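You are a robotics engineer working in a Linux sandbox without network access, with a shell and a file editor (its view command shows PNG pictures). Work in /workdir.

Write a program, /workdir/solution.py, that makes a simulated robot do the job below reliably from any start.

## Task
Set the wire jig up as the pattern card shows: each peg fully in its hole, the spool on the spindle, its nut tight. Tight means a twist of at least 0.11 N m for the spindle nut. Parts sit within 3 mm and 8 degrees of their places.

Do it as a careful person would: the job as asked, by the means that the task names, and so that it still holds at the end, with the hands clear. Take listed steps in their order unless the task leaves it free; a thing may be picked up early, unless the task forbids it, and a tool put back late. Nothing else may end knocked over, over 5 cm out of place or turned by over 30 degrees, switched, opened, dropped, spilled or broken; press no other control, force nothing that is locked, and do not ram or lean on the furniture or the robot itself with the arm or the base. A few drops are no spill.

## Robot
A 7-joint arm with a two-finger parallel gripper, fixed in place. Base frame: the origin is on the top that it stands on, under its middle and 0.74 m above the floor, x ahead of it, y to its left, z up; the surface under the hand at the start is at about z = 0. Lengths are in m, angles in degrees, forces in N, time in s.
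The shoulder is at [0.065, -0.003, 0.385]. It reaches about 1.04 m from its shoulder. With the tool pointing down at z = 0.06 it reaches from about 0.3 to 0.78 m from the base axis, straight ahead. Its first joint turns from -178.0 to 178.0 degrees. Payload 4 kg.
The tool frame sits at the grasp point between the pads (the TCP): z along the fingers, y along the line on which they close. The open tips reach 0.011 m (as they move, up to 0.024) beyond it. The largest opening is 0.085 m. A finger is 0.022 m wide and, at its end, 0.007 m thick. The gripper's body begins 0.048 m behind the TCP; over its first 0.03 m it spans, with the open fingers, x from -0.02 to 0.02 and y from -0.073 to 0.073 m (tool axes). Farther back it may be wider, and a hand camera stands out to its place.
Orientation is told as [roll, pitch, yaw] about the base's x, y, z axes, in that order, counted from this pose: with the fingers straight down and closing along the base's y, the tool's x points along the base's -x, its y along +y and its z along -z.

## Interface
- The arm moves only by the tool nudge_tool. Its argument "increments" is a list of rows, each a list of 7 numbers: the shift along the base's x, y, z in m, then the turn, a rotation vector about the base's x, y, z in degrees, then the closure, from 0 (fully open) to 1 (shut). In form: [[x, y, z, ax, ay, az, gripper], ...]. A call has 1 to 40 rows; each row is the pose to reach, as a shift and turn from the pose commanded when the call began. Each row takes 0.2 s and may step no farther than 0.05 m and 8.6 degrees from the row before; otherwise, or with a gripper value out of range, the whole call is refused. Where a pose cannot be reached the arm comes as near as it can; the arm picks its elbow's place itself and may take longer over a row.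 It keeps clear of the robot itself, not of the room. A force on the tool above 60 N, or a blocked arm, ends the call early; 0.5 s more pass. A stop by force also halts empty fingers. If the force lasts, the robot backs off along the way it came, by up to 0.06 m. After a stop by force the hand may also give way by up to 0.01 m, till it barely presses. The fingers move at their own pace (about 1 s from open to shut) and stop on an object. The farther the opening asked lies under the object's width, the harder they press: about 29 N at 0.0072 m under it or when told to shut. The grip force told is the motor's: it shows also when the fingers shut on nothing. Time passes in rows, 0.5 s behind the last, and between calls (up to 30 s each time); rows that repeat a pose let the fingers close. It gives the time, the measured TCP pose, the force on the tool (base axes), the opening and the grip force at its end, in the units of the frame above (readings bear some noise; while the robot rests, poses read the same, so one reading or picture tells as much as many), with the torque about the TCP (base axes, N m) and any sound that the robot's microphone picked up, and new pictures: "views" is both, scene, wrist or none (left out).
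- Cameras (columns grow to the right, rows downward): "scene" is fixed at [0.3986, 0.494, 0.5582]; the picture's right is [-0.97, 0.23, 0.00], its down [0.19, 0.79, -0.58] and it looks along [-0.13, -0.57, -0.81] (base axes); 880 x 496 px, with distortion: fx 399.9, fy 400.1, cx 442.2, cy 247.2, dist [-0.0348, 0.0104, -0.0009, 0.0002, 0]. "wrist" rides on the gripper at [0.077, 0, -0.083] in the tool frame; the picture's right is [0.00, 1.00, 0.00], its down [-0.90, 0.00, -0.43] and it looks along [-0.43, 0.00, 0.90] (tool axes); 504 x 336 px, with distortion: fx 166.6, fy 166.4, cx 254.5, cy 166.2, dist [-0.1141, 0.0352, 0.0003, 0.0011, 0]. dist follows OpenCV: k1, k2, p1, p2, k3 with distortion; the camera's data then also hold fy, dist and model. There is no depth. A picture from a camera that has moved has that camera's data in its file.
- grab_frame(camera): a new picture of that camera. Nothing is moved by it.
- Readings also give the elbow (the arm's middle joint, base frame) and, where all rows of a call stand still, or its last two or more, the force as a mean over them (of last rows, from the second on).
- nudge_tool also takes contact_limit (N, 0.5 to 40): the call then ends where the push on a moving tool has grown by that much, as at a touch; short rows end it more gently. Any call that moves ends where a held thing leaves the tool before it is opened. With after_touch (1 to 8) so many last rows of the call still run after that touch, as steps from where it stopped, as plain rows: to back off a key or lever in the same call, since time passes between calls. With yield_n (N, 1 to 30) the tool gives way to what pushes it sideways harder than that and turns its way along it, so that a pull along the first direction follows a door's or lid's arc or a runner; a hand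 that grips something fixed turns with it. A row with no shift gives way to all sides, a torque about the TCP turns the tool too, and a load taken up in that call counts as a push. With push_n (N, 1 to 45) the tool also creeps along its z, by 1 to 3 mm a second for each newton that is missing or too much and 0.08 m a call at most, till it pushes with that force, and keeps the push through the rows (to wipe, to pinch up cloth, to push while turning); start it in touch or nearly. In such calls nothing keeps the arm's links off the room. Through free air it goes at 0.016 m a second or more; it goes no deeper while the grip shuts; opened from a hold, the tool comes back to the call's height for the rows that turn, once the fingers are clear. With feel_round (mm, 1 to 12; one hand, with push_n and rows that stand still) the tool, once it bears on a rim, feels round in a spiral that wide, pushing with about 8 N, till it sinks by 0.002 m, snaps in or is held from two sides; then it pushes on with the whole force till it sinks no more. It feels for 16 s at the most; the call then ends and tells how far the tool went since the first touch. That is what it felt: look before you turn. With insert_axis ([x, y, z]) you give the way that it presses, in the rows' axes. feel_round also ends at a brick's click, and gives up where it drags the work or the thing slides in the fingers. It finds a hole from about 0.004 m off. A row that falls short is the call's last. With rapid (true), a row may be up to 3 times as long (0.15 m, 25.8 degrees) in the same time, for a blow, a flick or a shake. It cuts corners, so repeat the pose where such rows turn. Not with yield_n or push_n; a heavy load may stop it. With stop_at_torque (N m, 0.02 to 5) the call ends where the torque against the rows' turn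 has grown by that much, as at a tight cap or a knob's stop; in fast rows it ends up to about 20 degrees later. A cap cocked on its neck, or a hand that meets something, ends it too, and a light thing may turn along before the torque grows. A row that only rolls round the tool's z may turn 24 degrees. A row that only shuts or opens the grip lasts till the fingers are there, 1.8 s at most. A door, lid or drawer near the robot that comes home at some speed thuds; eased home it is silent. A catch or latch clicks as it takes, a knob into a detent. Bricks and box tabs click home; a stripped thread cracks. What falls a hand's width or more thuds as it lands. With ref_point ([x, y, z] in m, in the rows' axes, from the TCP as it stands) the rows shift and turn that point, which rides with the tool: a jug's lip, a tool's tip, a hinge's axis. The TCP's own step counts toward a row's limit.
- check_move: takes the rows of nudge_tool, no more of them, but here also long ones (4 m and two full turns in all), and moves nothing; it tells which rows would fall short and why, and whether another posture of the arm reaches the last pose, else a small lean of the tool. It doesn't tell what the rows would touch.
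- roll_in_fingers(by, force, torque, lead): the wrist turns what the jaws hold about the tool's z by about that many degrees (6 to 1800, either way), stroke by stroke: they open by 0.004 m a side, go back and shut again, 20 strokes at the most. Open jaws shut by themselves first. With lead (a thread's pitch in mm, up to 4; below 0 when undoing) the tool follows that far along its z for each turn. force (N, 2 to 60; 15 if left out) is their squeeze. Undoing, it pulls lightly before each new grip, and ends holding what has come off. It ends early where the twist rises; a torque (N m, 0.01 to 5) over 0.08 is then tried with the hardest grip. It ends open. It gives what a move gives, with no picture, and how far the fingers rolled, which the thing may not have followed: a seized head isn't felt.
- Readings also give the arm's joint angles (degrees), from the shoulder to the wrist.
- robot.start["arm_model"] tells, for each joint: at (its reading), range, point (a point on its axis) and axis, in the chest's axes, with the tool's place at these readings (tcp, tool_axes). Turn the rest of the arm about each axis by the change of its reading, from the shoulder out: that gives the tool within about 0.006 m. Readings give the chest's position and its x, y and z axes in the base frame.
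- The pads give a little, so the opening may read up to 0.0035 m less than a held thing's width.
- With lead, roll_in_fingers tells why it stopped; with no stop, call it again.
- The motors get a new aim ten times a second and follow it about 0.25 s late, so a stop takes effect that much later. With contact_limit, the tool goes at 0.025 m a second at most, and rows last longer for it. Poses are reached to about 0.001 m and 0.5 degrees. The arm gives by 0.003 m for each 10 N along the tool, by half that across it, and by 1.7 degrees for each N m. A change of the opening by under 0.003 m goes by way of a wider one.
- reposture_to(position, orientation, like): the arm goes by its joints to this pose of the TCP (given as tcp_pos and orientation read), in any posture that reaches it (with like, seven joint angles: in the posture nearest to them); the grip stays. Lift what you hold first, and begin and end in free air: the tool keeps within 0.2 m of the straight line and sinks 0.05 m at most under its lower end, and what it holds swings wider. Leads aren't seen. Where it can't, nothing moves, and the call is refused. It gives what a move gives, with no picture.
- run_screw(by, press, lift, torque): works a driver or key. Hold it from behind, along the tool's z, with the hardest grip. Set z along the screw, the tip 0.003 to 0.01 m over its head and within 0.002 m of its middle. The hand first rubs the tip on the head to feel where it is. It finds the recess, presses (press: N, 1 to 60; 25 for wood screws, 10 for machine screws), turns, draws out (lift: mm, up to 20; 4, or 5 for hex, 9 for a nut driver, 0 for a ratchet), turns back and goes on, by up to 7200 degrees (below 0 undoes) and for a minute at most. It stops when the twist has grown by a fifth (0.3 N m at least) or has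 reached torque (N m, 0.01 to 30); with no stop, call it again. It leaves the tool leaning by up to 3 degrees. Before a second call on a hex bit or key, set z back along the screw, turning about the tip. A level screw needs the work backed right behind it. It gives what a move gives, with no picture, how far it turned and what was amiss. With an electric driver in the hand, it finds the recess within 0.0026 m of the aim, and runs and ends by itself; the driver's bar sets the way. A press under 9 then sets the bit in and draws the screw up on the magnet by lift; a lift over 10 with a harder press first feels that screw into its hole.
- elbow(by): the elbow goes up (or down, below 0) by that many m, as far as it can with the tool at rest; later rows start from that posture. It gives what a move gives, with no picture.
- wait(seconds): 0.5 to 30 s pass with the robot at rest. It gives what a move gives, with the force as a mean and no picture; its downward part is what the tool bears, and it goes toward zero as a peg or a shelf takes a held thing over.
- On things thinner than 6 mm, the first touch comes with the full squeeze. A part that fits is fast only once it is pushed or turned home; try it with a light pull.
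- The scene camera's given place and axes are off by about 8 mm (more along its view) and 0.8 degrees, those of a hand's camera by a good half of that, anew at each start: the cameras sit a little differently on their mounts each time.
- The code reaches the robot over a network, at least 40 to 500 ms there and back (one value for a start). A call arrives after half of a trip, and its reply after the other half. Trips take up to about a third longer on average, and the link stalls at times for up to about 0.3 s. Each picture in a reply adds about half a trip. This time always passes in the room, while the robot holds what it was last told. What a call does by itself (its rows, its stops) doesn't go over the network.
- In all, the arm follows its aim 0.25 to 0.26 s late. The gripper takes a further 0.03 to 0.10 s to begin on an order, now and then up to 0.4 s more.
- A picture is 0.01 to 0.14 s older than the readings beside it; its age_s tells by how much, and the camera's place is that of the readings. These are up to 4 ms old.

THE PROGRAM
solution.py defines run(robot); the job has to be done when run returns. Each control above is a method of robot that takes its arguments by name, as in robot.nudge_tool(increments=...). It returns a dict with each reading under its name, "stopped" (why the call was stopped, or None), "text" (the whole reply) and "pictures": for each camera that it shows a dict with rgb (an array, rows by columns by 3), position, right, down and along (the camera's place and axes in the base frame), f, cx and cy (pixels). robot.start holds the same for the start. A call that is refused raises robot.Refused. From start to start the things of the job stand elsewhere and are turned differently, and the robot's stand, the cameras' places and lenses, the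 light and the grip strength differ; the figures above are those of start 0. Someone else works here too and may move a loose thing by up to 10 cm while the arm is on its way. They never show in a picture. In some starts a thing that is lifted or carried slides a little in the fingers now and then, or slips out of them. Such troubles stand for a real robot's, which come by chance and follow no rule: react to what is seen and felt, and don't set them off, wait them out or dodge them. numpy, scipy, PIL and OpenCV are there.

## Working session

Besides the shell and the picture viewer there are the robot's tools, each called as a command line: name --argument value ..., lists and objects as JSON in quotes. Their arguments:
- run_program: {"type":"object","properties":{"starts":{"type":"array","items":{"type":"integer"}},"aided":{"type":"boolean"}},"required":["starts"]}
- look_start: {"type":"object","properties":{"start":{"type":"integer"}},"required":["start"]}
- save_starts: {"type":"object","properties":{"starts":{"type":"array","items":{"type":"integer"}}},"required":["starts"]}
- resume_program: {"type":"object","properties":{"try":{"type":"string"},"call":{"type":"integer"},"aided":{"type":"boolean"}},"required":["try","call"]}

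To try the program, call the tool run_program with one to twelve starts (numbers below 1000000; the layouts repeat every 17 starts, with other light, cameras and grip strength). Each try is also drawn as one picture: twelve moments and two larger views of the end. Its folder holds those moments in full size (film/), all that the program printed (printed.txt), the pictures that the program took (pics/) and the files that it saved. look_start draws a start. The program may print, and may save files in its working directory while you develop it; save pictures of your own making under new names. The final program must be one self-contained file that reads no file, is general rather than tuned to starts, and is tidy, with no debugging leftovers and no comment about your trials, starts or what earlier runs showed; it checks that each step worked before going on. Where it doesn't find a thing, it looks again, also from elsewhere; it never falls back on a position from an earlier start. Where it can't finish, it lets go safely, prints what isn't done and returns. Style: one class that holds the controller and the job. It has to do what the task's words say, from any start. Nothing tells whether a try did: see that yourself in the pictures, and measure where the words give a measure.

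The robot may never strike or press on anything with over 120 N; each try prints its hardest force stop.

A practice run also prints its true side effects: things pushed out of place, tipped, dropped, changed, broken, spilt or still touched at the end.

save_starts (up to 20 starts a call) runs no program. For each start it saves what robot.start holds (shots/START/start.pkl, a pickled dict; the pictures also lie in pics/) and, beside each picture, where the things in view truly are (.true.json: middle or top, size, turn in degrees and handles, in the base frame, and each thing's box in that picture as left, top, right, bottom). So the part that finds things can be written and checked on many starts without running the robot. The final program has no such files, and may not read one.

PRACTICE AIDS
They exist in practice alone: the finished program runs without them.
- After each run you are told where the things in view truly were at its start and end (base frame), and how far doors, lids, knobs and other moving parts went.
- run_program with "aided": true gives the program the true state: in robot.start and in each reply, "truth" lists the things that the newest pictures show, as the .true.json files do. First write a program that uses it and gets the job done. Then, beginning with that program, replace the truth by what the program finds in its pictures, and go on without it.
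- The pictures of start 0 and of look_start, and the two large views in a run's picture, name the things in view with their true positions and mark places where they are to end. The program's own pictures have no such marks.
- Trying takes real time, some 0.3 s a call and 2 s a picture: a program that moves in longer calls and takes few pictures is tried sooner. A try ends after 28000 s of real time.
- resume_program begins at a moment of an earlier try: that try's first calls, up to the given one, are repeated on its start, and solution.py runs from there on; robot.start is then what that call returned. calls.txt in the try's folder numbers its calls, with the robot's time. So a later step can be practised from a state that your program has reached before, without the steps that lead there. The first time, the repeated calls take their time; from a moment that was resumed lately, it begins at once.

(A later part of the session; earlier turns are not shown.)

```bash
cd /workdir && cat src/p3_parts.py src/p4_grips.py
```

```text
# ---------------------------------------------------------------- finding the loose parts

def paints(view):
    """How white, blue, brassy and steely each pixel is, judged against the bench's wood."""
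    if "paints" not in view.maps:
        tone = tones(view)
        woody = (np.abs(tone[..., 2] - 0.43) < 0.17) & (np.abs(tone[..., 1] + 0.12) < 0.14) & (view.free > 0)
        wood = np.median(tone[woody], axis=0) if woody.sum() > 500 else np.array([5.1, -0.12, 0.43])
        light, against_red, against_blue = np.moveaxis(tone - wood, 2, 0)
        blue = ramp(-against_blue, 0.55, 0.8)
        steel = ramp(-against_blue, 0.08, 0.22) * ramp(-against_red, -0.36, -0.26) * (1 - blue)
        white = (steel * ramp(against_blue, -0.65, -0.5) * ramp(light, -1.2, -0.8)
                 * (1 - cv2.dilate(blue, np.ones((5, 5)))))
        view.maps["paints"] = np.dstack([white, blue, ramp(against_blue, 0.08, 0.3) * ramp(light, -2.0, -1.0), steel])
    return view.maps["paints"]


def sight_lines(view, every):
    """The direction in which every so manieth pixel looks."""
    height, width = view.free.shape
    pixels = mesh(np.arange(0.0, height, every), np.arange(0.0, width, every))[:, ::-1] + (every - 1) / 2
    flat = cv2.undistortPoints(((pixels - view.centre) / view.focal)[:, None], np.eye(3), view.dist)[:, 0]
    return unit(np.c_[flat, np.ones(len(flat))] @ view.R.T).reshape(-(-height // every), -1, 3)


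def backdrop_free(view, solids):
    """One where the picture shows neither the hand nor one of the solids."""
    rays = sight_lines(view, 2)
    covered = hidden(view.p, view.p + rays * view.p[2] / np.maximum(-rays[..., 2:], 0.1), solids).astype(np.uint8)
    covered = cv2.dilate(covered, np.ones((3, 3), np.uint8))
    return view.free * (1 - cv2.resize(covered, view.free.shape[::-1], interpolation=cv2.INTER_NEAREST))


def disc_mean(values, radius):
    span = np.arange(-int(radius) - 1, int(radius) + 2)
    disc = ramp(radius - np.hypot(*np.meshgrid(span, span)), -0.5, 0.5)
    return cv2.filter2D(values, -1, disc / disc.sum())


def spot_parts(views, pose, low, high, backdrops, blockers):
    """Rough sightings of parts over a patch of the bench, by the colours on which the pictures agree."""
    step, heights = 0.002, np.arange(0.006, 0.042, 0.004)
    ground = sheet(pose, low, high, step)
    images = [np.dstack([paints(view)[..., :3], np.ones_like(view.free)]) * backdrop_free(view, backdrops)[..., None]
              for view in views]
    scores = {kind: [] for kind in SHAPES}
    for height in heights:
        points = ground + UP * height
        total = sum(sample(image, project(view, points))
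                    * np.minimum((0.3 / np.linalg.norm(points - view.p, axis=-1, keepdims=True)) ** 2, 2).astype(np.float32)
                    for view, image in zip(views, images))
        colours = total[..., :3] / (total[..., 3:] + 0.3)
        vacant = np.all([gap_to(solid, points) > 0.002 for solid in blockers], axis=0)
        for kind, layers in scores.items():
            radius, paint = SHAPES[kind][0][0] / step, np.ascontiguousarray(colours[..., PAINT[kind]])
            near, far = radius + 1.5, radius + 4.5
            around = (disc_mean(paint, far) * far ** 2 - disc_mean(paint, near) * near ** 2) / (far ** 2 - near ** 2)
            layers.append((disc_mean(paint, radius * 0.95) - 1.4 * around) * vacant)
    sightings, found = [], []
    for kind, score in scores.items():
        best, level = np.max(score, axis=0), np.argmax(score, axis=0)
        peaks = np.argwhere((best == ndimage.maximum_filter(best, 5)) & (best > 0.22))
        sightings += [Record(kind=kind, p=ground[x, y] + UP * heights[level[x, y]], axis=-UP, margin=0.011,
                             score=best[x, y]) for x, y in peaks]
    for part in sorted(sightings, key=lambda part: -part.score):
        radius = SHAPES[part.kind][0][0]
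        discs = [project(view, to_world(frame(part.p, axes_along(unit(part.p - view.p))), tube(radius, 0, 0, 0.002)))
                 for view in views]
        left = sum(sample(image, 0.6 * disc + 0.4 * disc.mean(axis=0)).mean(axis=0) for image, disc in zip(images, discs))
        if left[PAINT[part.kind]] > 0.2 * (left[3] + 0.3) and not any(overlap(part, other) for other in found):
            found.append(part)
            for image, disc in zip(images, discs):
                grown = disc + (disc - disc.mean(axis=0)) * 0.006 / radius
                claimed = cv2.fillConvexPoly(np.zeros(image.shape[:2], np.uint8), grown.clip(-999, 1999).astype(np.int32), 1)
                image[claimed > 0, :3] = 0
    return found


def overlap(part, other):
    return np.linalg.norm((part.p - other.p)[:2]) < 0.8 * (SHAPES[part.kind][0][0] + SHAPES[other.kind][0][0]) + 0.002


def outline(piece, eye, middles, axes):
    """A rod's edges as seen from eye, for many poses: points, outward normals and lengths.

    They come as the near face's far rim, its near rim, the far face's near rim, and the two sides.
    """
    radius, start, end = piece
    middles, half = (middles + axes * (start + end) / 2)[:, None], (end - start) / 2
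    ray = unit(middles - eye)
    away = axes[:, None] * np.sign(dot(ray, axes[:, None]) + 1e-12)
    side = unit(np.cross(away, ray + 1e-9))
    back, arc = np.cross(side, away), np.float32((np.arange(RIM) + 0.5) * np.pi / RIM)[:, None]
    rim = np.cos(arc) * side + np.sin(arc) * back
    normal = np.cross(np.cos(arc) * back - np.sin(arc) * side, ray)
    length = np.sqrt(dot(normal, normal))[..., 0] * radius * np.pi / RIM
    normal = unit(normal) * np.sign(dot(normal, rim))
    flank = np.resize(np.float32([1, -1]), (RIM, 1)) * side
    height = arc * 2 / np.pi - 1
    points = [radius * rim - half * away, -radius * rim - half * away, half * away - radius * rim,
              radius * flank + half * height * away]
    lengths = [length] * 3 + [np.broadcast_to(dot(ray, back)[..., 0] * 4 * half / RIM, length.shape)]
    return (middles[:, None] + np.stack(points, axis=1), np.stack([normal, -normal, -normal, flank], axis=1),
            np.stack(lengths, axis=1))


def likeness(kind, views, middles, axes):
    """How well each of many poses of a part explains the edges and colours in the pictures."""
    head, total = SHAPES[kind][0], 0.0
    framed = np.float32([1, 1, 1, 0] if kind == "spool" else [1, 0, 1, 1])[:, None]
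    sharp = np.float32([1, 1, 1, 0] if kind == "spool" else [1, 0.6, 1, 1])[:, None]
    middles, axes = np.float32(middles), np.float32(axes)
    for view in views:
        def edges(piece):
            points, normals, lengths = outline(piece, np.float32(view.p), middles, axes)
            pixels = project(view, points)
            outward = project(view, points + 0.0008 * normals) - pixels
            step = sample(view.cues, pixels - outward) - sample(view.cues, pixels + outward)
            change = np.sqrt(dot(step[..., :3], step[..., :3]))[..., 0]
            return points, pixels, outward, lengths * sample(view.free, pixels), change / (change + 0.25), step[..., 3]

        _, pixels, outward, lengths, edge, colour = edges(head)
        colour += sample(view.paint, pixels - 3 * outward) - sample(view.paint, pixels + 3 * outward)
        score = np.sum(lengths * (sharp * (edge - 0.15) + 0.4 * framed * colour * sample(view.plain, pixels)), axis=(1, 2))
        for piece in SHAPES[kind][1:]:
            points, pixels, outward, lengths, edge, _ = edges(piece)
            ray = unit(points - np.float32(view.p))
            beyond, slope = dot(points - middles[:, None, None], axes[:, None, None]), dot(ray, axes[:, None, None])
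            crossing = points - ray * (beyond - head[2]) / np.maximum(slope, 1e-3) - (middles + axes * head[2])[:, None, None]
            shown = np.where(slope > 0, ramp(np.sqrt(dot(crossing, crossing)) - head[0], 0, 0.001), 1)[..., 0]
            shown *= ~hidden(view.p, middles + axes * (piece[1] + piece[2]) / 2, view.screens)[:, None, None]
            if piece is PIN:
                lit = ramp(axes[:, 2], -0.4, -0.1)[:, None, None]
                edge -= 0.6 * lit * (1 - sample(view.steel, pixels - 2 * outward))
            score += np.sum((lengths * shown * (edge - 0.2))[:, [0, 2, 3]], axis=(1, 2))
        total = total + score
    return total / (len(views) * (2 * np.pi * head[0] + 2 * (head[2] - head[1])))


def resting_gap(kind, middles, axes, supports):
    """How far each of many poses of a part hovers over (or, below zero, sinks into) what could bear it."""
    rims = np.vstack([tube(radius, start, end, max(radius / 2, 0.005)) for radius, start, end in SHAPES[kind]])
    points = middles[:, None] + rims @ np.swapaxes(axes_along(axes), 1, 2)
    return np.min([points[..., 2]] + [gap_to(solid, points) for solid in supports], axis=(0, 2))


def climb(score, middles, axes, shifts, tilts, rounds, keep, random):
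    """Improves many poses by shrinking random steps, dropping the worse ones as it goes."""
    values = score(middles, axes)
    for k in range(rounds):
        order = np.argsort(-values)[:max(keep, int(len(values) * 0.8))]
        middles, axes, values = middles[order], axes[order], values[order]
        tries, shrink = max(2, 160 // len(values)), 0.07 ** (k / rounds)
        noise = random.normal(size=(2, tries, len(values), 3)) * random.uniform(0, 1.5, (2, tries, len(values), 1)) * shrink
        moved, turned = middles + noise[0] * shifts, unit(axes + noise[1] * tilts)
        trial = score(moved.reshape(-1, 3), turned.reshape(-1, 3)).reshape(tries, -1)
        pick = trial.argmax(axis=0), np.arange(len(values))
        better = (trial[pick] > values)[:, None]
        middles, axes = np.where(better, moved[pick], middles), np.where(better, turned[pick], axes)
        values = np.maximum(values, trial[pick])
    return values.max(), middles[values.argmax()], axes[values.argmax()]


def prepare(views, kind, backdrops, screens):
    for view in views:
        view.paint, view.steel = paints(view)[..., PAINT[kind]].copy(), paints(view)[..., 3].copy()
        view.cues = np.dstack([tones(view) * np.float32([0.6, 1.2, 1.0]), view.paint])
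        view.plain, view.screens = backdrop_free(view, backdrops), screens


def label_side(middle, axis, views):
    """Above zero if the spool's pink label is on the face that the axis points to, else below."""
    radius, _, half = SHAPES["spool"][0]
    vote = 0.0
    for view in views:
        facing = axis @ unit(view.p - middle)
        face = frame(middle + axis * half * np.sign(facing), axes_along(axis))
        rings = [project(view, to_world(face, tube(share * radius, 0, 0, 0.002))) for share in (0.45, 0.82)]
        label, rim = (np.median(sample(tones(view)[..., 1], ring)) for ring in rings)
        vote += facing * abs(facing) * (rim - label - 0.08) * sample(view.free, np.vstack(rings)).mean() ** 4
    return vote


def fit_part(guess, views, supports, backdrops, spread=0.003):
    """A part's pose from close pictures. It is taken to stand or lie flat where that fits as well."""
    kind, random = guess.kind, np.random.default_rng(0)
    supports = [solid for solid in supports if gap_to(solid, guess.p) < 0.045]
    prepare(views, kind, backdrops, [solid for solid in supports if not solid.round])

    def score(middles, axes):
        gap = resting_gap(kind, middles, axes, supports)
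        return likeness(kind, views, middles, axes) - 40 * np.maximum(np.abs(gap) - 0.0015, 0)

    axes = unit(random.normal(size=(400, 3)))
    best = climb(score, guess.p + random.normal(size=axes.shape) * spread, axes, 0.003, 0.3, 24, 6, random)
    radius, top, bottom = SHAPES[kind][0][0], -SHAPES[kind][0][1], SHAPES[kind][-1][2]
    floors = {0.0} | {round(solid.p[2] + solid.half[2], 4) for solid in supports if not solid.round and solid.R[2, 2] > 0.9999}
    level = np.array([1.0, 1.0, 0.0])
    options = [best, climb(score, np.tile(best[1], (12, 1)), np.tile(-best[2], (12, 1)), 0.001, 0.1, 8, 3, random)]
    for floor, (height, axis) in product(floors, ((bottom, -UP), (top, UP), (radius, None))):
        if abs(floor + height - best[1][2]) < 0.008:
            middles = best[1] * level + UP * (floor + height) + random.normal(size=(24, 3)) * level * 0.002
            axes = unit(random.normal(size=(24, 3)) * level) if axis is None else np.tile(axis, (24, 1))
            value, *pose = climb(score, middles, axes, 0.002 * level, 0.3 * level * (axis is None), 12, 3, random)
            options.append((value * 1.08, *pose))
    value, middle, axis = max(options, key=lambda option: option[0])
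    if kind == "spool" and label_side(middle, axis, views) > 0:
        axis = -axis
    return Record(kind=kind, p=middle, axis=axis, margin=0.0015, score=value)


def seen_at(part, views, backdrops):
    """How well pictures show a part at, or within a little of, its supposed pose."""
    prepare(views, part.kind, backdrops, [])
    middles = part.p + mesh(*[np.arange(-0.002, 0.0021, 0.001)] * 3)
    return likeness(part.kind, views, middles, np.tile(part.axis, (len(middles), 1))).max()


def slide_of(part, view, ways):
    """How far a held part has plainly slid in the fingers along one of the given directions."""
    view = Record(**{**vars(view), "free": np.ones_like(view.free)})
    prepare([view], part.kind, [], [])
    shifts = np.vstack([np.arange(-0.0015, 0.012, 0.0005)[:, None] * way for way in ways])
    scores = likeness(part.kind, [view], part.p + shifts, np.tile(part.axis, (len(shifts), 1)))
    plain = scores.max() > scores[np.linalg.norm(shifts, axis=1) < 0.0016].max() + 0.16
    return shifts[scores.argmax()] * plain


# ---------------------------------------------------------------- places and grips

def make_slots(pattern):
    """Where each part belongs, in the jig's frame and in the order of work.

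    A part bears on the rim `entry` above its place and, once in, comes to rest `rest` above it.
    The fingers have room down to `floor` below its middle, and may leave it `spare` short of home.
    """
    def slot(name, kind, place, entry, floor, rest=0.0, spare=0.0):
        return Record(name=name, kind=kind, place=np.array(place), entry=entry, floor=floor, rest=rest, spare=spare,
                      lying=False, filled=False)

    cells = sorted(pattern, key=lambda cell: np.hypot(cell[0] - 3, cell[1] - 3))
    return [slot(f"{pattern[column, row]} in {'ABCDEFG'[column]}{row + 1}", pattern[column, row],
                 [(column - 3) * JIG_PITCH, (3 - row) * JIG_PITCH, 0.010], 0.011, 0.010, spare=0.005)
            for column, row in cells] + [
        slot("spool on the spindle", "spool", SPINDLE + UP * 0.011, SPINDLE_LENGTH, 0.011),
        slot("nut tight on the spindle", "nut", SPINDLE + UP * 0.0325, 0.0125, 0.0065, rest=0.0065)]


def pitch_of(axis):
    """The angle by which an axis in the tool frame leans from the fingers towards the camera."""
    return np.degrees(np.arctan2(axis[0], axis[2]))


def grip_for(part, R, skew=0.0):
    """A part as the fingers would hold it at an orientation, once they have turned it by `skew` on the table.

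    They hold it by its sides or, if its axis lies along their closing line, by its ends.
    """
    axis, pieces = turn(skew * UP) @ part.axis @ R, SHAPES[part.kind]
    by_ends = abs(axis[1]) > 0.7
    axis = unit(axis * ([0, 1, 0] if by_ends else [1, 0, 1]))
    p = -axis * (pieces[0][1] + pieces[-1][2]) / 2 * by_ends
    span = np.abs((part_points(part) - part.p) @ R[:, 1] + p[1]).max()
    return Record(kind=part.kind, p=p, axis=axis, down=-UP @ R, by_ends=by_ends, opening=2 * (span + SIDE_GAP),
                  width=pieces[-1][2] - pieces[0][1] if by_ends else width_of(part.kind))


def lean_for(grip, spot):
    """How far the hand must lean about its closing line to set a gripped part down at a spot."""
    if grip.by_ends:
        return -pitch_of(grip.down) if spot.lying else 90.0
    return np.sign(grip.axis[0] + 1e-9) * 90 * spot.lying - pitch_of(grip.axis)


def overreach(grip, middles, spot):
    """How much too far down the fingertips reach when a part, held at these places, is home."""
    down = turn([0, -lean_for(grip, spot), 0])[:, 2]
    return PAD_HALF * abs(down[0]) + fingertip(grip.width) * down[2] - middles @ down - spot.floor + 0.002


def best_place(grip, part, R, spot, solids):
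    """The merit and the place (in the tool frame) at which a part sits best between the pads; or None."""
    _, start, end = SHAPES[part.kind][0]
    tip = fingertip(grip.width)
    across = [0.0] if spot.rest else np.arange(-0.015, 0.0151, 0.001)
    middles = grip.p + mesh(across, [0.0], tip + np.arange(-0.018, 0.006, 0.001))
    line = middles[:, None] + np.linspace(start, end, 21)[:, None] * grip.axis
    depth = np.minimum(PAD_HALF - np.abs(line[..., 0]), tip - line[..., 2])
    hold = (end - start) * ramp(depth, 0.002 * grip.by_ends, 0.005).mean(axis=1) / (1 + 2 * grip.by_ends)
    short = overreach(grip, middles, spot)
    usable = (hold > 0.0018) & (short <= spot.spare + 0.001 * spot.lying)
    if not usable.any():
        return None
    middles, hold, short, y = middles[usable], hold[usable], short[usable], grip.opening / 2 + 0.007
    ends = np.vstack([skin((-PAD_HALF, grip.width / 2, tip - 0.012), (PAD_HALF, y, tip), 0.006),
                      skin((-0.008, y, tip - 0.02), (0.008, y + 0.006, tip - 0.005), 0.008)])
    points = part.p + (np.vstack([ends, ends * [1, -1, 1]]) - middles[:, None]) @ R.T
    gap = np.min([points[..., 2]] + [gap_to(solid, points) - solid.margin for solid in solids], axis=(0, 2))
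    merit = (np.minimum(hold, 0.7 * (end - start)) + np.minimum(gap, 0.002) + 0.3 * np.minimum(gap, 0.006)
             - 0.3 * np.maximum(short, 0) - 0.15 * np.abs(middles[:, 0]))
    merit = np.where(gap > 0.001, merit, -np.inf)
    return (1000 * merit.max(), middles[merit.argmax()]) if gap.max() > 0.001 else None


def fits(pose, opening, solids):
    """The clearance of the hand at an opening; its body counts as a little larger."""
    fingers, body = hand_points(round(opening, 3))
    return min(clearance(to_world(pose, fingers), solids), clearance(to_world(pose, body), solids) - 0.004)


def hand_turns(part, awkward):
    """Yields (orientation, skew) of the hand round a part; for an awkward one also skewed and by its ends."""
    tilt = angle(part.axis, -UP)
    for skew in (0, 15, -15, 30, -30) if awkward and abs(tilt - 90) < 15 else (0,):
        axes = axes_along(turn(skew * UP) @ part.axis)
        for roll in np.arange(0, 360, 7.5 if 20 < tilt < 160 else 15):
            rolled = axes @ turn(roll * UP)
            turns = [turn([0, pitch, 0]) for pitch in PITCHES] + [turn([90, 0, 0]), turn([-90, 0, 0])] * (awkward and abs(skew) < 20)
            yield from ((rolled @ R, skew) for R in turns if angle((rolled @ R)[:, 2], -UP) < 62)
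```

```bash
cd /workdir && cat src/p5_motion.py
```

```text
# ---------------------------------------------------------------- the robot and its job

class Setback(Exception):
    """A step did not work; the job goes on from a fresh look."""


class JigSetter:
    def __init__(self, robot):
        self.robot, self.reading = robot, robot.start
        self.aim = self.measured()              # the pose last commanded
        self.doubt = 1.0                        # variance of that, in units of the arm's own scatter
        self.opening = WIDE
        self.mount = np.zeros(9)
        self.board = self.card = self.jig = self.held = None
        self.unchecked = None                   # the slot that is to be felt next
        self.loose, self.slots = [], []
        self.setbacks = self.searches = 0       # since a part was last fitted
        self.random = np.random.default_rng(0)
        self.clutter = 0.045                    # the height up to which something unseen may stand
        model = robot.start["arm_model"]
        chest = frame(robot.start["chest position"], np.transpose(robot.start["chest axes"]))
        joints = to_world(chest, model["point"])
        self.arm = Record(at=np.array(model["at"]), limits=np.transpose(model["range"]), joints=joints,
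                          axes=unit(np.array(model["axis"]) @ chest.R.T), tool=self.measured())
        self.shoulder = np.array([*joints[0, :2], joints[1, 2]])
        self.upper_arm, self.forearm = (np.linalg.norm(joints[k + 2] - joints[k]) for k in (1, 3))
        self.hand_length = np.linalg.norm(self.arm.tool.p - joints[5])

    # ------------------------------------------------------------ the arm

    def measured(self):
        orientation = Rotation.from_euler("xyz", self.reading["orientation"], degrees=True)
        return frame(self.reading["tcp_pos"], orientation.as_matrix() @ TOOL_DOWN)

    def posture(self, pose):
        """The elbow-up joint angles that reach a pose with some room to spare, or None."""
        wrist = pose.p - self.hand_length * pose.R[:, 2] - self.shoulder
        span, a, b = np.linalg.norm(wrist), self.upper_arm, self.forearm
        bend = np.degrees(np.arccos(np.clip((span ** 2 - a * a - b * b) / (2 * a * b), -1, 1)))
        if not 14 < bend < 141:
            return None
        lean = angle(wrist, UP) - np.degrees(np.arcsin(b * np.sin(np.radians(bend)) / span))
        heading = np.degrees(np.arctan2(wrist[1], wrist[0]))
        M = (turn(heading * UP) @ turn([0, lean + bend, 0])).T @ pose.R * [-1, -1, 1]
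        fold = angle(M[:, 2], UP)
        first, last = -np.degrees([np.arctan2(M[1, 2], M[0, 2]), np.arctan2(M[2, 1], -M[2, 0])])
        if abs(first) > 110:
            first, fold, last = first % 360 - 180, -fold, last % 360 - 180
        if abs(fold) > 110 or abs(last) > 160 or abs(self.polar(pose)[5]) > 155:
            return None
        angles = np.array([heading, lean, 0.0, bend, first, fold, last])
        return angles.tolist() if self.arm_clear(angles) else None

    def skeleton(self, angles):
        """The joints' places and axes, and the tool's pose, at the given joint angles."""
        moved, joints, axes = frame(np.zeros(3), np.eye(3)), [], []
        for joint, axis, change in zip(self.arm.joints, self.arm.axes, angles - self.arm.at):
            joints.append(to_world(moved, joint))
            axes.append(moved.R @ axis)
            moved.R = moved.R @ turn(axis * change)
            moved.p = joints[-1] - moved.R @ joint
        return np.array(joints), np.array(axes), frame(to_world(moved, self.arm.tool.p), moved.R @ self.arm.tool.R)

    def arm_clear(self, angles):
        """Whether joint angles are within range and keep the links off the card and the walls."""
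        if np.any(angles < self.arm.limits[0] + 3) or np.any(angles > self.arm.limits[1] - 3):
            return False
        joints = self.skeleton(angles)[0]
        line = np.vstack([np.linspace(joints[k], joints[k + 2], 12) for k in (1, 3)])
        solids = stand_solids()[2:] + (self.background() if self.board else [])
        return clearance(line[2:], solids, far=0.1) > LINK_RADIUS

    def track(self, poses, angles=None):
        """The joint angles after following poses with the least motion; None if that won't do."""
        angles = np.array(angles or self.reading["joint angles"], float)
        for pose in poses:
            for _ in range(3):
                joints, axes, tool = self.skeleton(angles)
                jacobian = np.hstack([np.cross(axes, tool.p - joints), axes]).T
                error = np.r_[pose.p - tool.p, np.radians(turn_between(tool.R, pose.R))]
                angles += np.degrees(jacobian.T @ np.linalg.solve(jacobian @ jacobian.T + 1e-4 * np.eye(6), error))
            if np.linalg.norm(error) > 0.003 or not self.arm_clear(angles):
                return None
        return angles.tolist()

    def polar(self, pose):
        """Radius, heading, height, two tilts and spin; the spin is 0 with the camera outward."""
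        x, y, _ = pose.p - self.shoulder
        heading = np.degrees(np.arctan2(y, x))
        R = turn(-heading * UP) @ pose.R
        tilt = unit(np.cross(-UP, R[:, 2])) * angle(-UP, R[:, 2])
        camera_side = turn(-tilt) @ R[:, 0]
        return np.array([np.hypot(x, y), heading, pose.p[2], *tilt[:2],
                         np.degrees(np.arctan2(camera_side[1], camera_side[0]))])

    def from_polar(self, values):
        radius, heading, height, tilt_x, tilt_y, spin = values
        outward = turn(heading * UP)
        return frame(self.shoulder * [1, 1, 0] + outward[:, 0] * radius + height * UP,
                     outward @ turn([tilt_x, tilt_y, 0]) @ turn(spin * UP) * [1, -1, -1])

    def background(self):
        """The walls and the card or, until that is found, all the room where it may stand."""
        card = card_solid(self.card) if self.card else box(self.board, (-0.35, 0.13, 0), (0.35, WALLS[1], 0.27))
        return wall_solids(self.board) + [card]

    def fixtures(self):
        if not self.board:
            return []
        return board_solids(self.board) + self.background() + (jig_solids(self.jig) if self.jig else [])

    def seated(self, slot):
        return Record(kind=slot.kind, p=to_world(self.jig, slot.place), axis=-self.jig.R[:, 2], margin=0.002, score=1.0)

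    def fitted(self, but=None):
        return [self.seated(slot) for slot in self.slots if slot is not but and (slot.filled or slot is self.unchecked)]

    def obstacles(self, but=None):
        parts = [part for part in self.loose if part is not but and part.score >= LIKELY] + self.fitted(but)
        return stand_solids() + self.fixtures() + [s for part in parts for s in part_solids(part, part.margin)]

    def surroundings(self):
        """The obstacles, and a layer over the bench that the hand stays out of while it travels."""
        return self.obstacles() + [box(frame(np.zeros(3), np.eye(3)), (-2, -2, -1), (2, 2, self.clutter))]

    def room(self, pose, solids):
        """The clearance of the hand as it is now, and of the part that it carries, at a pose."""
        points = hand_points(round(self.reading["gripper_width"], 3)) + ((part_points(self.held),) if self.held else ())
        return clearance(to_world(pose, np.vstack(points)), solids)

    def rows(self, poses):
        closure = float(np.clip(1 - self.opening / WIDE, 0, 1))
        return [[*map(float, pose.p - self.aim.p), *map(float, turn_between(self.aim.R, pose.R)), closure]
                for pose in poses]

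    def send(self, poses, **options):
        """Runs poses as the rows of one call and keeps track of the pose commanded."""
        self.reading = self.robot.nudge_tool(increments=self.rows(poses), **options)
        stopped, now = self.reading["stopped"], self.measured()
        if stopped and "row's line" in stopped:
            way = unit(poses[-1].p - self.aim.p)
            self.aim, self.doubt = frame(self.aim.p + way * (way @ (now.p - self.aim.p)), self.aim.R), self.doubt + 0.3
        elif stopped:
            self.aim, self.doubt = now, 0.3
        elif "push_n" in options:
            self.aim, self.doubt = now, 50.0
        else:
            self.aim = poses[-1]
        if self.held and not self.gripping(self.held):
            kind, self.held = self.held.kind, None
            raise Setback(f"the {kind} left the fingers")
        return stopped

    def gripping(self, grip):
        return -0.006 < self.reading["gripper_width"] - grip.width < 0.003

    def settle(self):
        """In free air the measured pose tells where the commanded one lies."""
        now, self.doubt = self.measured(), self.doubt + 0.01
        gain = self.doubt / (self.doubt + 1)
        self.aim = frame(self.aim.p + gain * (now.p - self.aim.p),
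                         turn(gain * turn_between(self.aim.R, now.R)) @ self.aim.R)
        self.doubt *= 1 - gain

    def line(self, p, step=0.012, **options):
        """Moves straight to a place; returns why it stopped early, or None."""
        step = max(step, np.linalg.norm(p - self.aim.p) / 39)
        return self.send(between(self.aim, frame(p, self.aim.R), step), **options)

    def set_fingers(self, opening):
        self.opening = float(np.clip(opening, 0, WIDE))
        self.send([self.aim])

    def route(self, goal, height):
        """The poses of three legs: up to a height (if not above it), round the base, and down to the goal."""
        start, end = self.polar(self.aim), self.polar(goal)
        corners = [v + max(height - v[2], 0) * np.array([-0.3 * (v[0] > 0.68), 0, 1, 0, 0, 0]) for v in (start, end)]
        dense = [self.from_polar(values) for values in np.linspace(*corners, 9)]
        count = int(np.ceil(8 * max(rows_needed(a, b) for a, b in zip(dense, dense[1:]))))
        return (between(self.aim, dense[0]) if height > start[2] else [],
                [self.from_polar(values) for values in np.linspace(*corners, count + 1)[1:]],
                between(dense[-1], goal) if height > end[2] else [])

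    def route_clear(self, poses, solids):
        """Whether the hand keeps its distance on a route; it may come closer where the ends do."""
        ends = [(self.room(end, solids), end.p) for end in (self.aim, poses[-1])]
        halfway = [frame((a.p + b.p) / 2, b.R) for a, b in zip([self.aim] + poses, poses)]
        return all(self.room(pose, solids) + 0.002 > min([0.02] + [room + 0.15 * np.linalg.norm(pose.p - p) for room, p in ends])
                   for pose in poses + halfway)

    def clear_route(self, goal):
        """The lowest clear route, as poses before and after a change of posture (or None); else None."""
        solids = self.surroundings()
        routes = [self.route(goal, height) for height in (0.0, 0.10, 0.13, 0.17, 0.22, 0.28, 0.34)]
        for rise, sweep, fall in routes:
            angles = self.route_clear(rise + sweep + fall, solids) and self.track(rise + sweep + fall)
            if angles and abs(angles[4]) < 130 and abs(angles[6]) < 166:
                return rise + sweep + fall, None, []
        for rise, sweep, fall in routes[3:]:
            first, last = self.track(rise), self.posture(goal)
            last = last and self.track(fall[::-1] + sweep[-1:], last)
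            if first and last and all(map(self.arm_clear, np.linspace(first, last, 12))):
                swing = [self.skeleton(angles)[2] for angles in np.linspace(first, last, 24)]
                if min(pose.p[2] for pose in swing) > 0.15 and self.route_clear(rise + swing + sweep[-1:] + fall, solids):
                    return rise, (sweep[-1], last), fall
        return None

    def follow(self, poses):
        """Runs a route in as few calls as the rows' limits allow; tells whether it got there."""
        while poses:
            count = 1
            while count < min(40, len(poses)) and np.linalg.norm(turn_between(self.aim.R, poses[count].R)) < 100:
                count += 1
            if self.send(poses[:count]):
                return False
            poses = poses[count:]
        self.settle()
        return True

    def reposture(self, pose, angles, splits=2):
        """Takes a pose by way of the joints, near the given angles; a swing too wide for one call is split."""
        orientation = Rotation.from_matrix(pose.R @ TOOL_DOWN).as_euler("xyz", degrees=True).tolist()
        try:
            self.reading = self.robot.reposture_to(position=pose.p.tolist(), orientation=orientation, like=angles)
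        except self.robot.Refused:
            way = np.linspace(self.reading["joint angles"], angles, 13)
            poses, solids = [self.skeleton(step)[2] for step in way], self.surroundings()
            clear = all(map(self.arm_clear, way[1:])) and min(self.room(step, solids) for step in poses) > 0.025
            return (splits > 0 and clear and self.reposture(poses[6], way[6].tolist(), splits - 1)
                    and self.reposture(pose, angles, splits - 1))
        self.aim, self.doubt = (self.measured(), 1.0) if self.reading["stopped"] else (pose, 0.0)
        return not self.reading["stopped"]

    def unwind(self, spin=0.0):
        """Rises above the card's height and takes the arm's plain posture in front of the board."""
        self.line(self.aim.p + UP * np.clip(HIGH - self.aim.p[2], 0, 0.12), step=0.04)
        middle = to_world(self.board, [0, -0.08, 0]) if self.board else self.aim.p
        for place in (self.aim.p, middle):
            radius, heading = self.polar(frame(place, self.aim.R))[:2]
            home = self.from_polar([np.clip(radius, 0.38, 0.55), heading, HIGH, 0, 0, spin])
            if self.track(between(self.aim, frame(home.p, self.aim.R))):
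                self.line(home.p, step=0.04)
        return self.reposture(home, self.posture(home))

    def travel(self, goal):
        """Goes to a pose in free air; tells whether it got there."""
        if abs(self.reading["joint angles"][2]) > 20:
            self.reading = self.robot.elbow(by=0.3)
        for attempt in range(2):
            legs = self.clear_route(goal)
            if legs and self.follow(legs[0]) and (not legs[1] or self.reposture(*legs[1]) and self.follow(legs[2])):
                return True
            if attempt or not self.unwind(self.polar(goal)[5]):
                break
        return False

    # ------------------------------------------------------------ looking

    def snap(self):
        picture = self.robot.grab_frame(camera="wrist")["pictures"]["wrist"]
        return make_view(picture, self.mount, self.reading["gripper_width"])

    def viewpoints(self, target, distances, spots, slants, unlike=(), axis=-UP):
        """Poses that show a target at one of the picture's spots, the handiest first.

        The line of sight keeps within `slants` of the axis and differs from those in `unlike`.
        """
        now, heading = self.polar(self.aim), self.polar(frame(target, self.aim.R))[1]
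        settings = [now[3:]] + [(tilt * np.cos(a), tilt * np.sin(a), spin) for tilt in (0, 15, 30, 45)
                                for a in np.radians(range(0, 360 if tilt else 1, 45)) for spin in range(-135, 136, 27)]
        options = []
        for setting in settings:
            R = self.from_polar([0, heading, 0, *setting]).R
            effort = np.linalg.norm(setting - now[3:]) / 60 + np.hypot(*setting[:2]) / 100
            for ahead, aside in spots:
                ray = R @ unit(np.array([-np.tan(np.radians(ahead)), np.tan(np.radians(aside)), 1]))
                novelty = min([angle(ray, other) for other in unlike], default=60)
                if slants[0] <= angle(ray, axis) <= slants[1] and novelty > 22:
                    options += [(effort - min(novelty, 55) / 20 + 3 * distance / distances[0],
                                 target - ray * distance - R @ CAMERA, R) for distance in distances]
        solids, screens = self.surroundings(), [solid for solid in self.fixtures() if gap_to(solid, target) > 0.002]
        for _, p, R in sorted(options, key=lambda option: option[0]):
            pose = frame(p, R)
            if (self.posture(pose) and not hidden(to_world(pose, CAMERA), target, screens)
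                    and self.room(pose, solids) > 0.018):
                yield pose

    def reach(self, poses):
        """Travels to the first of a few poses that it can get to, and returns that pose or None."""
        return next((pose for pose in islice(poses, 3) if self.travel(pose)), None)

    def looks(self, target, count, distances, spots, slants, axis=-UP):
        """Yields pictures of a target from up to `count` different sides."""
        rays = []
        while len(rays) < count and self.reach(self.viewpoints(target, distances, spots, slants, rays, axis)):
            view = self.snap()
            rays.append(unit(target - view.p))
            yield view
```

```bash
cd /workdir && cat src/p6_job.py
```

```text
    def find_fixtures(self):
        """Finds the board, the jig and the card, calibrates the hand camera and reads the pattern."""
        overview = [make_view(self.robot.start["pictures"]["scene"])]
        self.board = find_board(overview)
        self.unwind(90 * np.sign(self.polar(self.aim)[5]))
        for heading in (0, 45, -45):
            if not self.board and self.travel(self.from_polar([0.4, heading, HIGH, 0, 0, 0])):
                overview.append(self.snap())
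                self.board = find_board(overview[1:])
        if not self.board:
            raise Setback("the parts board was not found")
        overview = list(self.looks(self.board.p, 2, (0.42,), [(7, 0), (0, 0)], (0, 30)))
        self.board = find_board(overview, self.board) or self.board
        self.search_jig(overview)
        pattern, card_view = self.read_pattern()
        self.calibrate()
        self.board = find_board([remount(view, self.mount) for view in overview], self.board) or self.board
        self.card = find_card(remount(card_view, self.mount), self.board) or self.card
        self.slots = make_slots(pattern)

    def read_pattern(self):
        """Reads the card from one side after another until two pictures agree."""
        patterns = []
        for slant in (30, 40, 50, 55):
            guess = self.card or card_frame(self.board, -0.06, 0.22, 0)
            for view in self.looks(guess.p, 3, (0.28, 0.32, 0.36), [(13, 0)], (0, slant), -guess.R[:, 2]):
                card = find_card(view, self.board)
                self.card, pattern = card or self.card, card and read_card(view, card)
                if pattern and pattern in patterns:
                    return pattern, view
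                patterns.append(pattern)
        raise Setback("the pattern card could not be read")

    def screens(self):
        """The things that may hide holes of the jig from the camera."""
        parts = self.fitted() + ([self.carried()] if self.held else [])
        return stand_solids()[:1] + [solid for part in parts for solid in part_solids(part)]

    def search_jig(self, views=()):
        """Finds the jig anywhere near the board, from high up."""
        for view in chain(views, self.looks(self.board.p, 4, (0.38, 0.42), [(7, 0), (0, 0)], (0, 35))):
            found = find_jig(view, raised(self.board, UP * (BOARD_TOP + JIG_HEIGHT)), 0.3, range(0, 360, 5))
            if found:
                self.jig = found[0]
                return
        raise Setback("the jig was not found")

    def jig_sightings(self, count, slants, first=()):
        """Yields sightings of the jig's holes in close pictures, and keeps its frame up to date."""
        for view in chain(first, self.looks(self.jig.p + UP * 0.001, count, (0.16, 0.18, 0.2), [(8, 0)], slants)):
            found = find_jig(view, self.jig, 0.02, [0], self.screens())
            if found:
                self.jig = found[0]
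                yield found[1]

    def locate_jig(self, first=()):
        """Measures the jig anew, in the given pictures or in new ones."""
        for _ in range(2):
            if next(self.jig_sightings(2, (0, 30), first), None):
                return
            self.search_jig()
            first = ()
        raise Setback("the jig could not be measured")

    def calibrate(self):
        """Fits the hand camera's mount and lens to the jig's holes, seen from several sides."""
        for _ in range(3):
            sightings = list(self.jig_sightings(1, (0, 12))) + list(self.jig_sightings(4, (25, 42)))
            if len(sightings) >= 3:
                jig, mount, _ = fit_dots(sightings, self.jig, self.mount)
                sightings = [(view, *measure_dots(view, jig, JIG_PITCH, 0.0045)) for view, _, _ in sightings]
                if min(len(places) for _, places, _ in sightings) >= 14:
                    jig, mount, errors = fit_dots(sightings, jig, mount)
                    if max(errors) < 0.6:
                        self.jig, self.mount = jig, mount
                        return
            self.search_jig()
        raise Setback("the hand camera could not be calibrated")

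    def supports(self):
        return board_solids(self.board) + jig_solids(self.jig)

    def backdrops(self, with_jig=True):
        """The things whose colours could be taken for those of a part."""
        fitted = [solid for part in self.fitted() for solid in part_solids(part)]
        return self.background() + jig_solids(self.jig)[:2 * with_jig] + stand_solids()[:2] + fitted

    def missing(self):
        return [slot.kind for slot in self.slots if not slot.filled]

    def survey(self, wide=False):
        """Looks the bench over for loose parts: round the board or, from higher up, all of it."""
        self.set_fingers(WIDE)
        low, high = ((-0.62, -0.33), (0.66, 0.36)) if wide else ((-0.47, -0.30), (0.47, 0.24))
        rows, distances = ((-0.24, -0.07, 0.10), (0.29, 0.33, 0.37)) if wide else ((-0.14, 0.09), (0.24, 0.28, 0.33))
        columns = np.linspace(-0.45, 0.45, 6) if wide else np.linspace(-0.30, 0.30, 5)
        views = []
        for y in rows:
            for x in columns * -np.sign(to_local(self.board, self.aim.p)[0] + 1e-9):
                views += self.looks(to_world(self.board, [x, y, 0.04]), 1, distances, [(11, 0), (0, 0)], (0, 35))
        found = spot_parts(views, self.board, low, high, self.backdrops(), self.supports()) if views else []
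        self.loose = [part for kind in SHAPES
                      for part in [part for part in found if part.kind == kind][:self.missing().count(kind) + 2]]
        self.clutter = 0.030

    def survey_jig(self):
        """Looks for parts that have landed on the jig: coloured ones show on it, a white one covers holes."""
        sightings = list(self.jig_sightings(3, (10, 35)))
        if len(sightings) < 2:
            return
        views, open_holes = [view for view, _, _ in sightings], np.vstack([places for _, places, _ in sightings])
        guesses = spot_parts(views, raised(self.jig, -0.012 * UP), (-0.085, -0.085), (0.15, 0.085),
                             self.backdrops(with_jig=False), self.supports())
        guesses += [Record(kind="large former", p=to_world(self.jig, hole + 0.014 * UP)) for hole in GRID * JIG_PITCH
                    if np.linalg.norm(open_holes - hole, axis=1).min() > 0.001]
        for guess in guesses:
            if guess.kind in self.missing() and not any(overlap(guess, part) for part in self.fitted()):
                part = fit_part(guess, views, self.supports(), self.backdrops(), spread=0.006)
                if part.score > 0.45 and not any(overlap(part, other) for other in self.fitted() + self.loose):
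                    self.loose.append(part)

    def inspect(self, rough):
        """Measures a part and its neighbours from close by; returns the part, or None if it is not there."""
        self.set_fingers(WIDE)
        spots = [(22, 0), (18, 30), (18, -30), (-8, 28), (-8, -28), (0, 0)]
        views = list(self.looks(rough.p, 3, (0.125, 0.145, 0.17, 0.2), spots, (15, 48)))
        self.loose = [part for part in self.loose if part is not rough]
        if len(views) < 2:
            return None
        patch, measured = frame(rough.p * [1, 1, 0], np.eye(3)), []
        guesses = spot_parts(views, patch, (-0.08, -0.08), (0.08, 0.08), self.backdrops(), self.supports())
        guesses = [guess for guess in guesses if np.linalg.norm(guess.p - rough.p) < 0.055]
        at_jig = any(gap_to(solid, rough.p) < 0.03 for solid in jig_solids(self.jig))
        if at_jig and all(guess.kind != rough.kind for guess in guesses):
            guesses.append(rough)
        for guess in guesses:
            part = fit_part(guess, views, self.supports(), self.backdrops())
            if part.score > 0.5 and not any(overlap(part, other) for other in measured + self.fitted()):
                measured.append(part)
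        self.loose = measured + [old for old in self.loose if not any(
            PAINT[old.kind] == PAINT[part.kind] and np.linalg.norm(old.p - part.p) < 0.02 for part in measured)]
        same = [part for part in measured if part.kind == rough.kind]
        return min(same, key=lambda part: np.linalg.norm(part.p - rough.p), default=None)

    # ------------------------------------------------------------ planning

    def open_spots(self, kind):
        """The empty slots for a kind of part, placed in the base frame."""
        slots = [slot for slot in self.slots if slot.kind == kind and not slot.filled]
        for slot in slots:
            slot.p, slot.R = to_world(self.jig, slot.place), self.jig.R
        return slots

    def rest_spots(self, part):
        """A free and handy place on the table where a part can be laid or stood for another grip."""
        places = to_world(self.board, mesh(np.arange(-0.3, 0.31, 0.02), (-0.15, -0.18, -0.21), [0.015]))
        free = np.min([gap_to(solid, places) for solid in self.obstacles(but=part)], axis=0)
        span = np.linalg.norm((places - self.shoulder)[:, :2], axis=1)
        place = places[np.argmax(np.minimum(free, 0.07) - 0.15 * np.abs(span - 0.5)
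                                 - 0.02 * np.linalg.norm(places - part.p, axis=1))] * [1, 1, 0]
        ways = [(True, width_of(part.kind) / 2), (False, SHAPES[part.kind][-1][2])]
        return [Record(name=None, p=place + UP * floor, R=np.eye(3), lying=lying, floor=floor, entry=0.0, rest=0.0, spare=0.0)
                for lying, floor in (ways if part.kind in PEGS else ways[::-1])]

    def placings(self, held, spot, solids, least):
        """Yields hand poses that bring a held part home to a spot with `least` clearance, the handiest first."""
        lean, short = lean_for(held, spot), max(overreach(held, held.p, spot), 0)
        if abs(lean) > (8 if spot.rest else 62) or short > spot.spare + 0.003:
            return
        up, spin = spot.R[:, 2], self.polar(self.aim)[5]
        turns = [spot.R @ turn(yaw * UP) @ TOOL_DOWN @ turn([0, lean, 0]) for yaw in range(0, 360, 15)]
        poses = sorted((frame(spot.p - R @ held.p, R) for R in turns), key=lambda pose: abs(self.polar(pose)[5] - spin))
        tight = []
        for pose in poses:
            room = min(fits(raised(pose, up * (short + lift)), held.width + 2 * SIDE_GAP, solids) + gain
                       for lift, gain in ((0.004, 0), (0.02, 0), (0, 0.004)))
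            if room > least and self.posture(pose) and self.posture(raised(pose, up * self.hover(spot))):
                if room > 0.0045:
                    yield pose
                else:
                    tight.append(pose)
        yield from tight

    def hover(self, spot):
        """How far above its place a carried part is clear of the pegs and the spindle."""
        return spot.entry + 0.032 if spot.name else 0.065

    def plan_pick(self, part, spot):
        """The best grip on a part with which it can be taken to a spot, or None."""
        solids, spin = self.obstacles(but=part), self.polar(self.aim)[5]
        nearby = [solid for solid in solids if gap_to(solid, part.p) < 0.06]
        options = []
        for R, skew in hand_turns(part, awkward=spot.lying):
            grip = grip_for(part, R, skew)
            lean, tilt = abs(lean_for(grip, spot)), angle(R[:, 2], -UP)
            if lean < (1 if spot.rest else 62) and grip.opening < WIDE:
                cost = ((lean / 20) ** 2 + (tilt / 22) ** 2 + 8 * abs(R[2, 1]) + abs(skew) / 4 + 6 * grip.by_ends
                        + abs(self.polar(frame(part.p, R))[5] - spin) / 120 + self.setbacks * self.random.random())
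                options.append((cost, R, grip))
        plans, placeable = [], {}
        for cost, R, grip in sorted(options, key=lambda option: option[0]):
            place = self.posture(frame(part.p - R[:, 2] * 0.02, R)) and best_place(grip, part, R, spot, nearby)
            if not place:
                continue
            grip.p, way = place[1], unit(UP - R[:, 1] * R[2, 1])
            grip.pose = frame(part.p - R @ grip.p, R)
            grip.above = raised(grip.pose, way * max(0.075 - part.p[2], 0.045) / way[2])
            room = [fits(raised(grip.pose, way * lift), grip.opening, solids) for lift in (0, 0.008, 0.02, 0.04)]
            if min(room) < 0.0008 or not self.posture(grip.pose) or not self.posture(grip.above):
                continue
            key = tuple(np.round(np.r_[grip.p * 500, grip.axis * 20, lean_for(grip, spot)]))
            if key not in placeable:
                placeable[key] = next(self.placings(grip, spot, solids, 0.003), None)
            if placeable[key]:
                plans.append((cost - place[0] - 300 * min(*room[1:], 0.008), grip))
                if len(plans) == 20:
                    break
        return min(plans, key=lambda plan: plan[0])[1] if plans else None

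    # ------------------------------------------------------------ handling

    def carried(self):
        """The held part in the base frame."""
        hand = self.measured()
        return Record(kind=self.held.kind, p=to_world(hand, self.held.p), axis=hand.R @ self.held.axis)

    def touch(self, goal, slow, force=3.0):
        """Goes straight on until it bears on something, the last stretch slowly; tells how far short it is."""
        way, length = unit(goal - self.aim.p), np.linalg.norm(goal - self.aim.p)
        left = np.r_[np.linspace(length, slow, 10)[1:] if length > slow else [], np.linspace(min(slow, length), 0, int(slow / 0.002) + 2)[1:]]
        self.send([frame(goal - way * rest, self.aim.R) for rest in left], contact_limit=force)
        return (goal - self.measured().p) @ way

    def pick(self, part, grip):
        """Grips a part as planned and lifts it."""
        self.set_fingers(grip.opening)
        if not self.travel(grip.above):
            raise Setback(f"no way to the {part.kind}")
        if seen_at(part, [self.snap()], self.backdrops()) < 0.3:
            raise Setback(f"the {part.kind} is no longer where it was")
        if self.touch(grip.pose.p, 0.008) > 0.003:
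            raise Setback(f"the fingers met something beside the {part.kind}")
        self.set_fingers(0)
        if not self.gripping(grip):
            raise Setback(f"the fingers missed the {part.kind}")
        grip.p[::2] = to_local(self.measured(), part.p)[::2]
        self.held, self.loose = grip, [other for other in self.loose if other is not part]
        self.line(grip.above.p)

    def let_go(self, up, distance):
        """Opens the fingers a little and draws them back."""
        width, self.held = self.held.width, None
        self.set_fingers(width + 2 * SIDE_GAP)
        self.line(self.aim.p + up * distance)
        self.settle()

    def bring(self, spot):
        """Carries the held part over a spot; returns the hand's pose for setting it down, or None."""
        lift = spot.R[:, 2] * self.hover(spot)
        above = self.reach(raised(pose, lift) for pose in self.placings(self.held, spot, self.obstacles(), 0.0015))
        return above and raised(above, -lift)

    def set_down(self):
        """Puts the held part on a free place of the table."""
        for spot in self.rest_spots(self.carried()):
            pose = self.bring(spot)
            if pose:
                self.touch(pose.p - UP * 0.006, 0.014, force=2.0)
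                break
        else:
            self.touch(self.aim.p - UP * min(self.aim.p[2], 0.3), 0.02)
        part = self.carried()
        self.loose.append(Record(**vars(part), margin=0.011, score=1.0))
        self.let_go(UP, 0.06)

    def line_up(self, slot):
        """Holds the part over a slot, checking by sight where both are; tells whether it got there."""
        for _ in range(3):
            self.open_spots(slot.kind)
            planned = slot.p
            if not self.bring(slot):
                return False
            hand, view = self.aim, self.snap()
            slide = slide_of(self.carried(), view, [hand.R @ self.held.down, -UP]) @ hand.R
            self.held.p = self.held.p + slide * [1, 0, 1]
            self.locate_jig([view])
            self.open_spots(slot.kind)
            if np.linalg.norm(slot.p - planned) < 0.004:
                return bool(self.bring(slot)) if self.aim is not hand or slide.any() else True
        return False

    def insert(self, slot):
        """Feels the held part into a slot and keeps hold of it; tells whether it is in."""
        for spiral in (3, 5, 7):
            if not self.line_up(slot):
                return False
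            down, home = -slot.R[:, 2], slot.p - self.aim.R @ self.held.p
            self.line(home - down * (slot.entry + 0.012), contact_limit=3.0)
            self.settle()
            if self.touch(home + down * 0.004, slot.entry + 0.012) > slot.entry + 0.015:
                self.line(self.aim.p - down * 0.02)
                self.unchecked = slot if slot.kind != "nut" else None
                return False
            for feeling in (False, True):
                if feeling:
                    self.send([self.aim] * 3, push_n=8, feel_round=spiral, insert_axis=down.tolist())
                if (home - self.measured().p) @ down < slot.rest + min((slot.entry - slot.rest) / 2, 0.006):
                    return True
            self.line(home - down * self.hover(slot))
            self.settle()
        return False

    def screw_down(self, height):
        """Runs the nut between the fingers down by about a height; tells whether it came tight."""
        self.held, left = None, 360 * (1000 * height + 2) / NUT_LEAD
        for _ in range(8):
            self.reading = self.robot.roll_in_fingers(by=float(min(left, 1800)), lead=NUT_LEAD, torque=NUT_TORQUE)
            left -= self.reading.get("fingers rolled", left)
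            if self.reading["stopped"] or left < 30:
                break
        tight = "torque" in (self.reading["stopped"] or "")
        self.aim, self.doubt, self.opening = self.measured(), 1.0, self.reading["gripper_width"]
        self.line(self.aim.p + self.jig.R[:, 2] * 0.04)
        return tight

    def tighten(self, slot):
        """Screws the nut, which is held on the spindle's tip, home; tells whether it is down and tight."""
        grip, height = self.held, slot.rest
        for _ in range(3):
            tight, height = self.screw_down(height), self.press_home(slot)
            if tight and SEATED[0] < height < SEATED[1]:
                return True
            if not SEATED[0] < height < slot.entry:
                return False
            height, up = max(height, 0), self.jig.R[:, 2]
            self.open_spots(slot.kind)
            self.set_fingers(grip.opening)
            poses = self.placings(grip, slot, self.obstacles(), 0.0015)
            above = self.reach(raised(pose, up * 0.04) for pose in poses)
            if not above or self.touch(above.p + up * (height - 0.04), 0.012) > 0.003:
                return False
        return False

    def press_home(self, slot, force=3.0):
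        """Presses on a part in its slot from above; tells how much too high it stands (inf if unknown)."""
        opening, up = {"spool": 0.040, "nut": 0.012}.get(slot.kind, 0.0), self.jig.R[:, 2]
        top = to_world(self.jig, slot.place) + up * (fingertip(opening) - SHAPES[slot.kind][0][1])
        self.set_fingers(opening)
        spin = self.polar(self.aim)[5]
        poses = [frame(top + up * 0.03, self.jig.R @ turn(yaw * UP) @ TOOL_DOWN) for yaw in range(0, 360, 10)]
        poses.sort(key=lambda pose: abs(self.polar(pose)[5] - spin))
        solids = self.obstacles(but=slot)
        if not self.reach(pose for pose in poses
                          if self.posture(pose) and self.room(raised(pose, -up * 0.035), solids) > 0):
            return np.inf
        height = self.touch(top - up * 0.010, 0.025, force) - 0.010
        self.line(top + up * 0.03)
        self.settle()
        return height

    def is_seated(self, slot):
        """Whether a part is felt to be fully home; in doubt the jig is measured anew for a firmer press."""
        if not SEATED[0] < self.press_home(slot) < SEATED[1]:
            self.locate_jig()
            return SEATED[0] < self.press_home(slot, force=7.0) < SEATED[1]
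        return True

    def fit(self, part):
        """Takes a measured part to its slot or, where no grip allows that, sets it down in a better way."""
        for spot in self.open_spots(part.kind) + self.rest_spots(part)[:1 if part.kind in PEGS else 2]:
            grip = self.plan_pick(part, spot)
            if grip:
                break
        else:
            part.score = LIKELY
            raise Setback(f"no grip was found on the {part.kind}")
        self.pick(part, grip)
        if not spot.name:
            self.set_down()
            return
        if not self.insert(spot):
            raise Setback(f"{spot.name}: it did not go in")
        if spot.kind == "nut":
            spot.filled = self.tighten(spot)
            if not spot.filled:
                raise Setback("the nut did not come tight")
        else:
            self.let_go(spot.R[:, 2], 0.04)
            self.unchecked = spot

    def check(self):
        """Makes sure of the part that was last let go in its slot; if it isn't there, looks for it nearby."""
        slot = self.unchecked
        slot.filled, self.unchecked = self.is_seated(slot), None
        if slot.filled:
            self.setbacks = self.searches = 0
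        else:
            self.survey_jig()
            raise Setback(f"{slot.name}: it does not sit as it should")

    def recover(self):
        """Gets the hand empty and clear of the parts."""
        with suppress(Setback):
            if self.held:
                self.line(self.aim.p + UP * np.clip(0.1 - self.aim.p[2], 0, 0.06))
                self.set_down()
        self.set_fingers(min(self.reading["gripper_width"] + 0.01, WIDE))
        self.line(self.aim.p + UP * np.clip(0.13 - self.aim.p[2], 0, 0.12))

    # ------------------------------------------------------------ the job

    def review(self):
        """Looks the finished jig over, and feels for every part that doesn't show plainly."""
        self.set_fingers(WIDE)
        self.locate_jig()
        views = list(self.looks(to_world(self.jig, [0.03, 0, 0.02]), 3, (0.17, 0.2, 0.23), [(12, 0)], (10, 35)))
        for slot in self.slots:
            if not views or seen_at(self.seated(slot), views, []) < 0.3:
                slot.filled = self.is_seated(slot)

    def step(self):
        """Does the next piece of the job; tells whether there is more to do."""
        if not self.slots:
            self.find_fixtures()
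            self.survey()
        if self.unchecked:
            self.check()
        if not self.missing():
            self.review()
            return bool(self.missing())
        kinds = set(self.missing()) & set(PEGS) or self.missing()[:1]
        candidates = [part for part in self.loose if part.kind in kinds]
        if candidates:
            part = self.inspect(max(candidates, key=lambda part: part.score))
            if part:
                self.fit(part)
        else:
            self.locate_jig()
            self.survey(wide=self.searches % 2 == 1)
            if not any(part.kind in kinds and part.score > LIKELY for part in self.loose):
                self.survey_jig()
            self.searches += 1
        return self.searches < 7

    def run(self):
        for _ in range(90):
            try:
                if not self.step():
                    break
            except (Setback, self.robot.Refused) as setback:
                print(f"Setback: {setback}.")
                self.setbacks += 1
                self.recover()
                if self.setbacks >= 10:
                    break
        self.recover()
        undone = [slot.name for slot in self.slots if not slot.filled] if self.slots else ["everything"]
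        print("Not done: " + "; ".join(undone) if undone else "The jig is set up as the card shows.")


def run(robot):
    JigSetter(robot).run()
```

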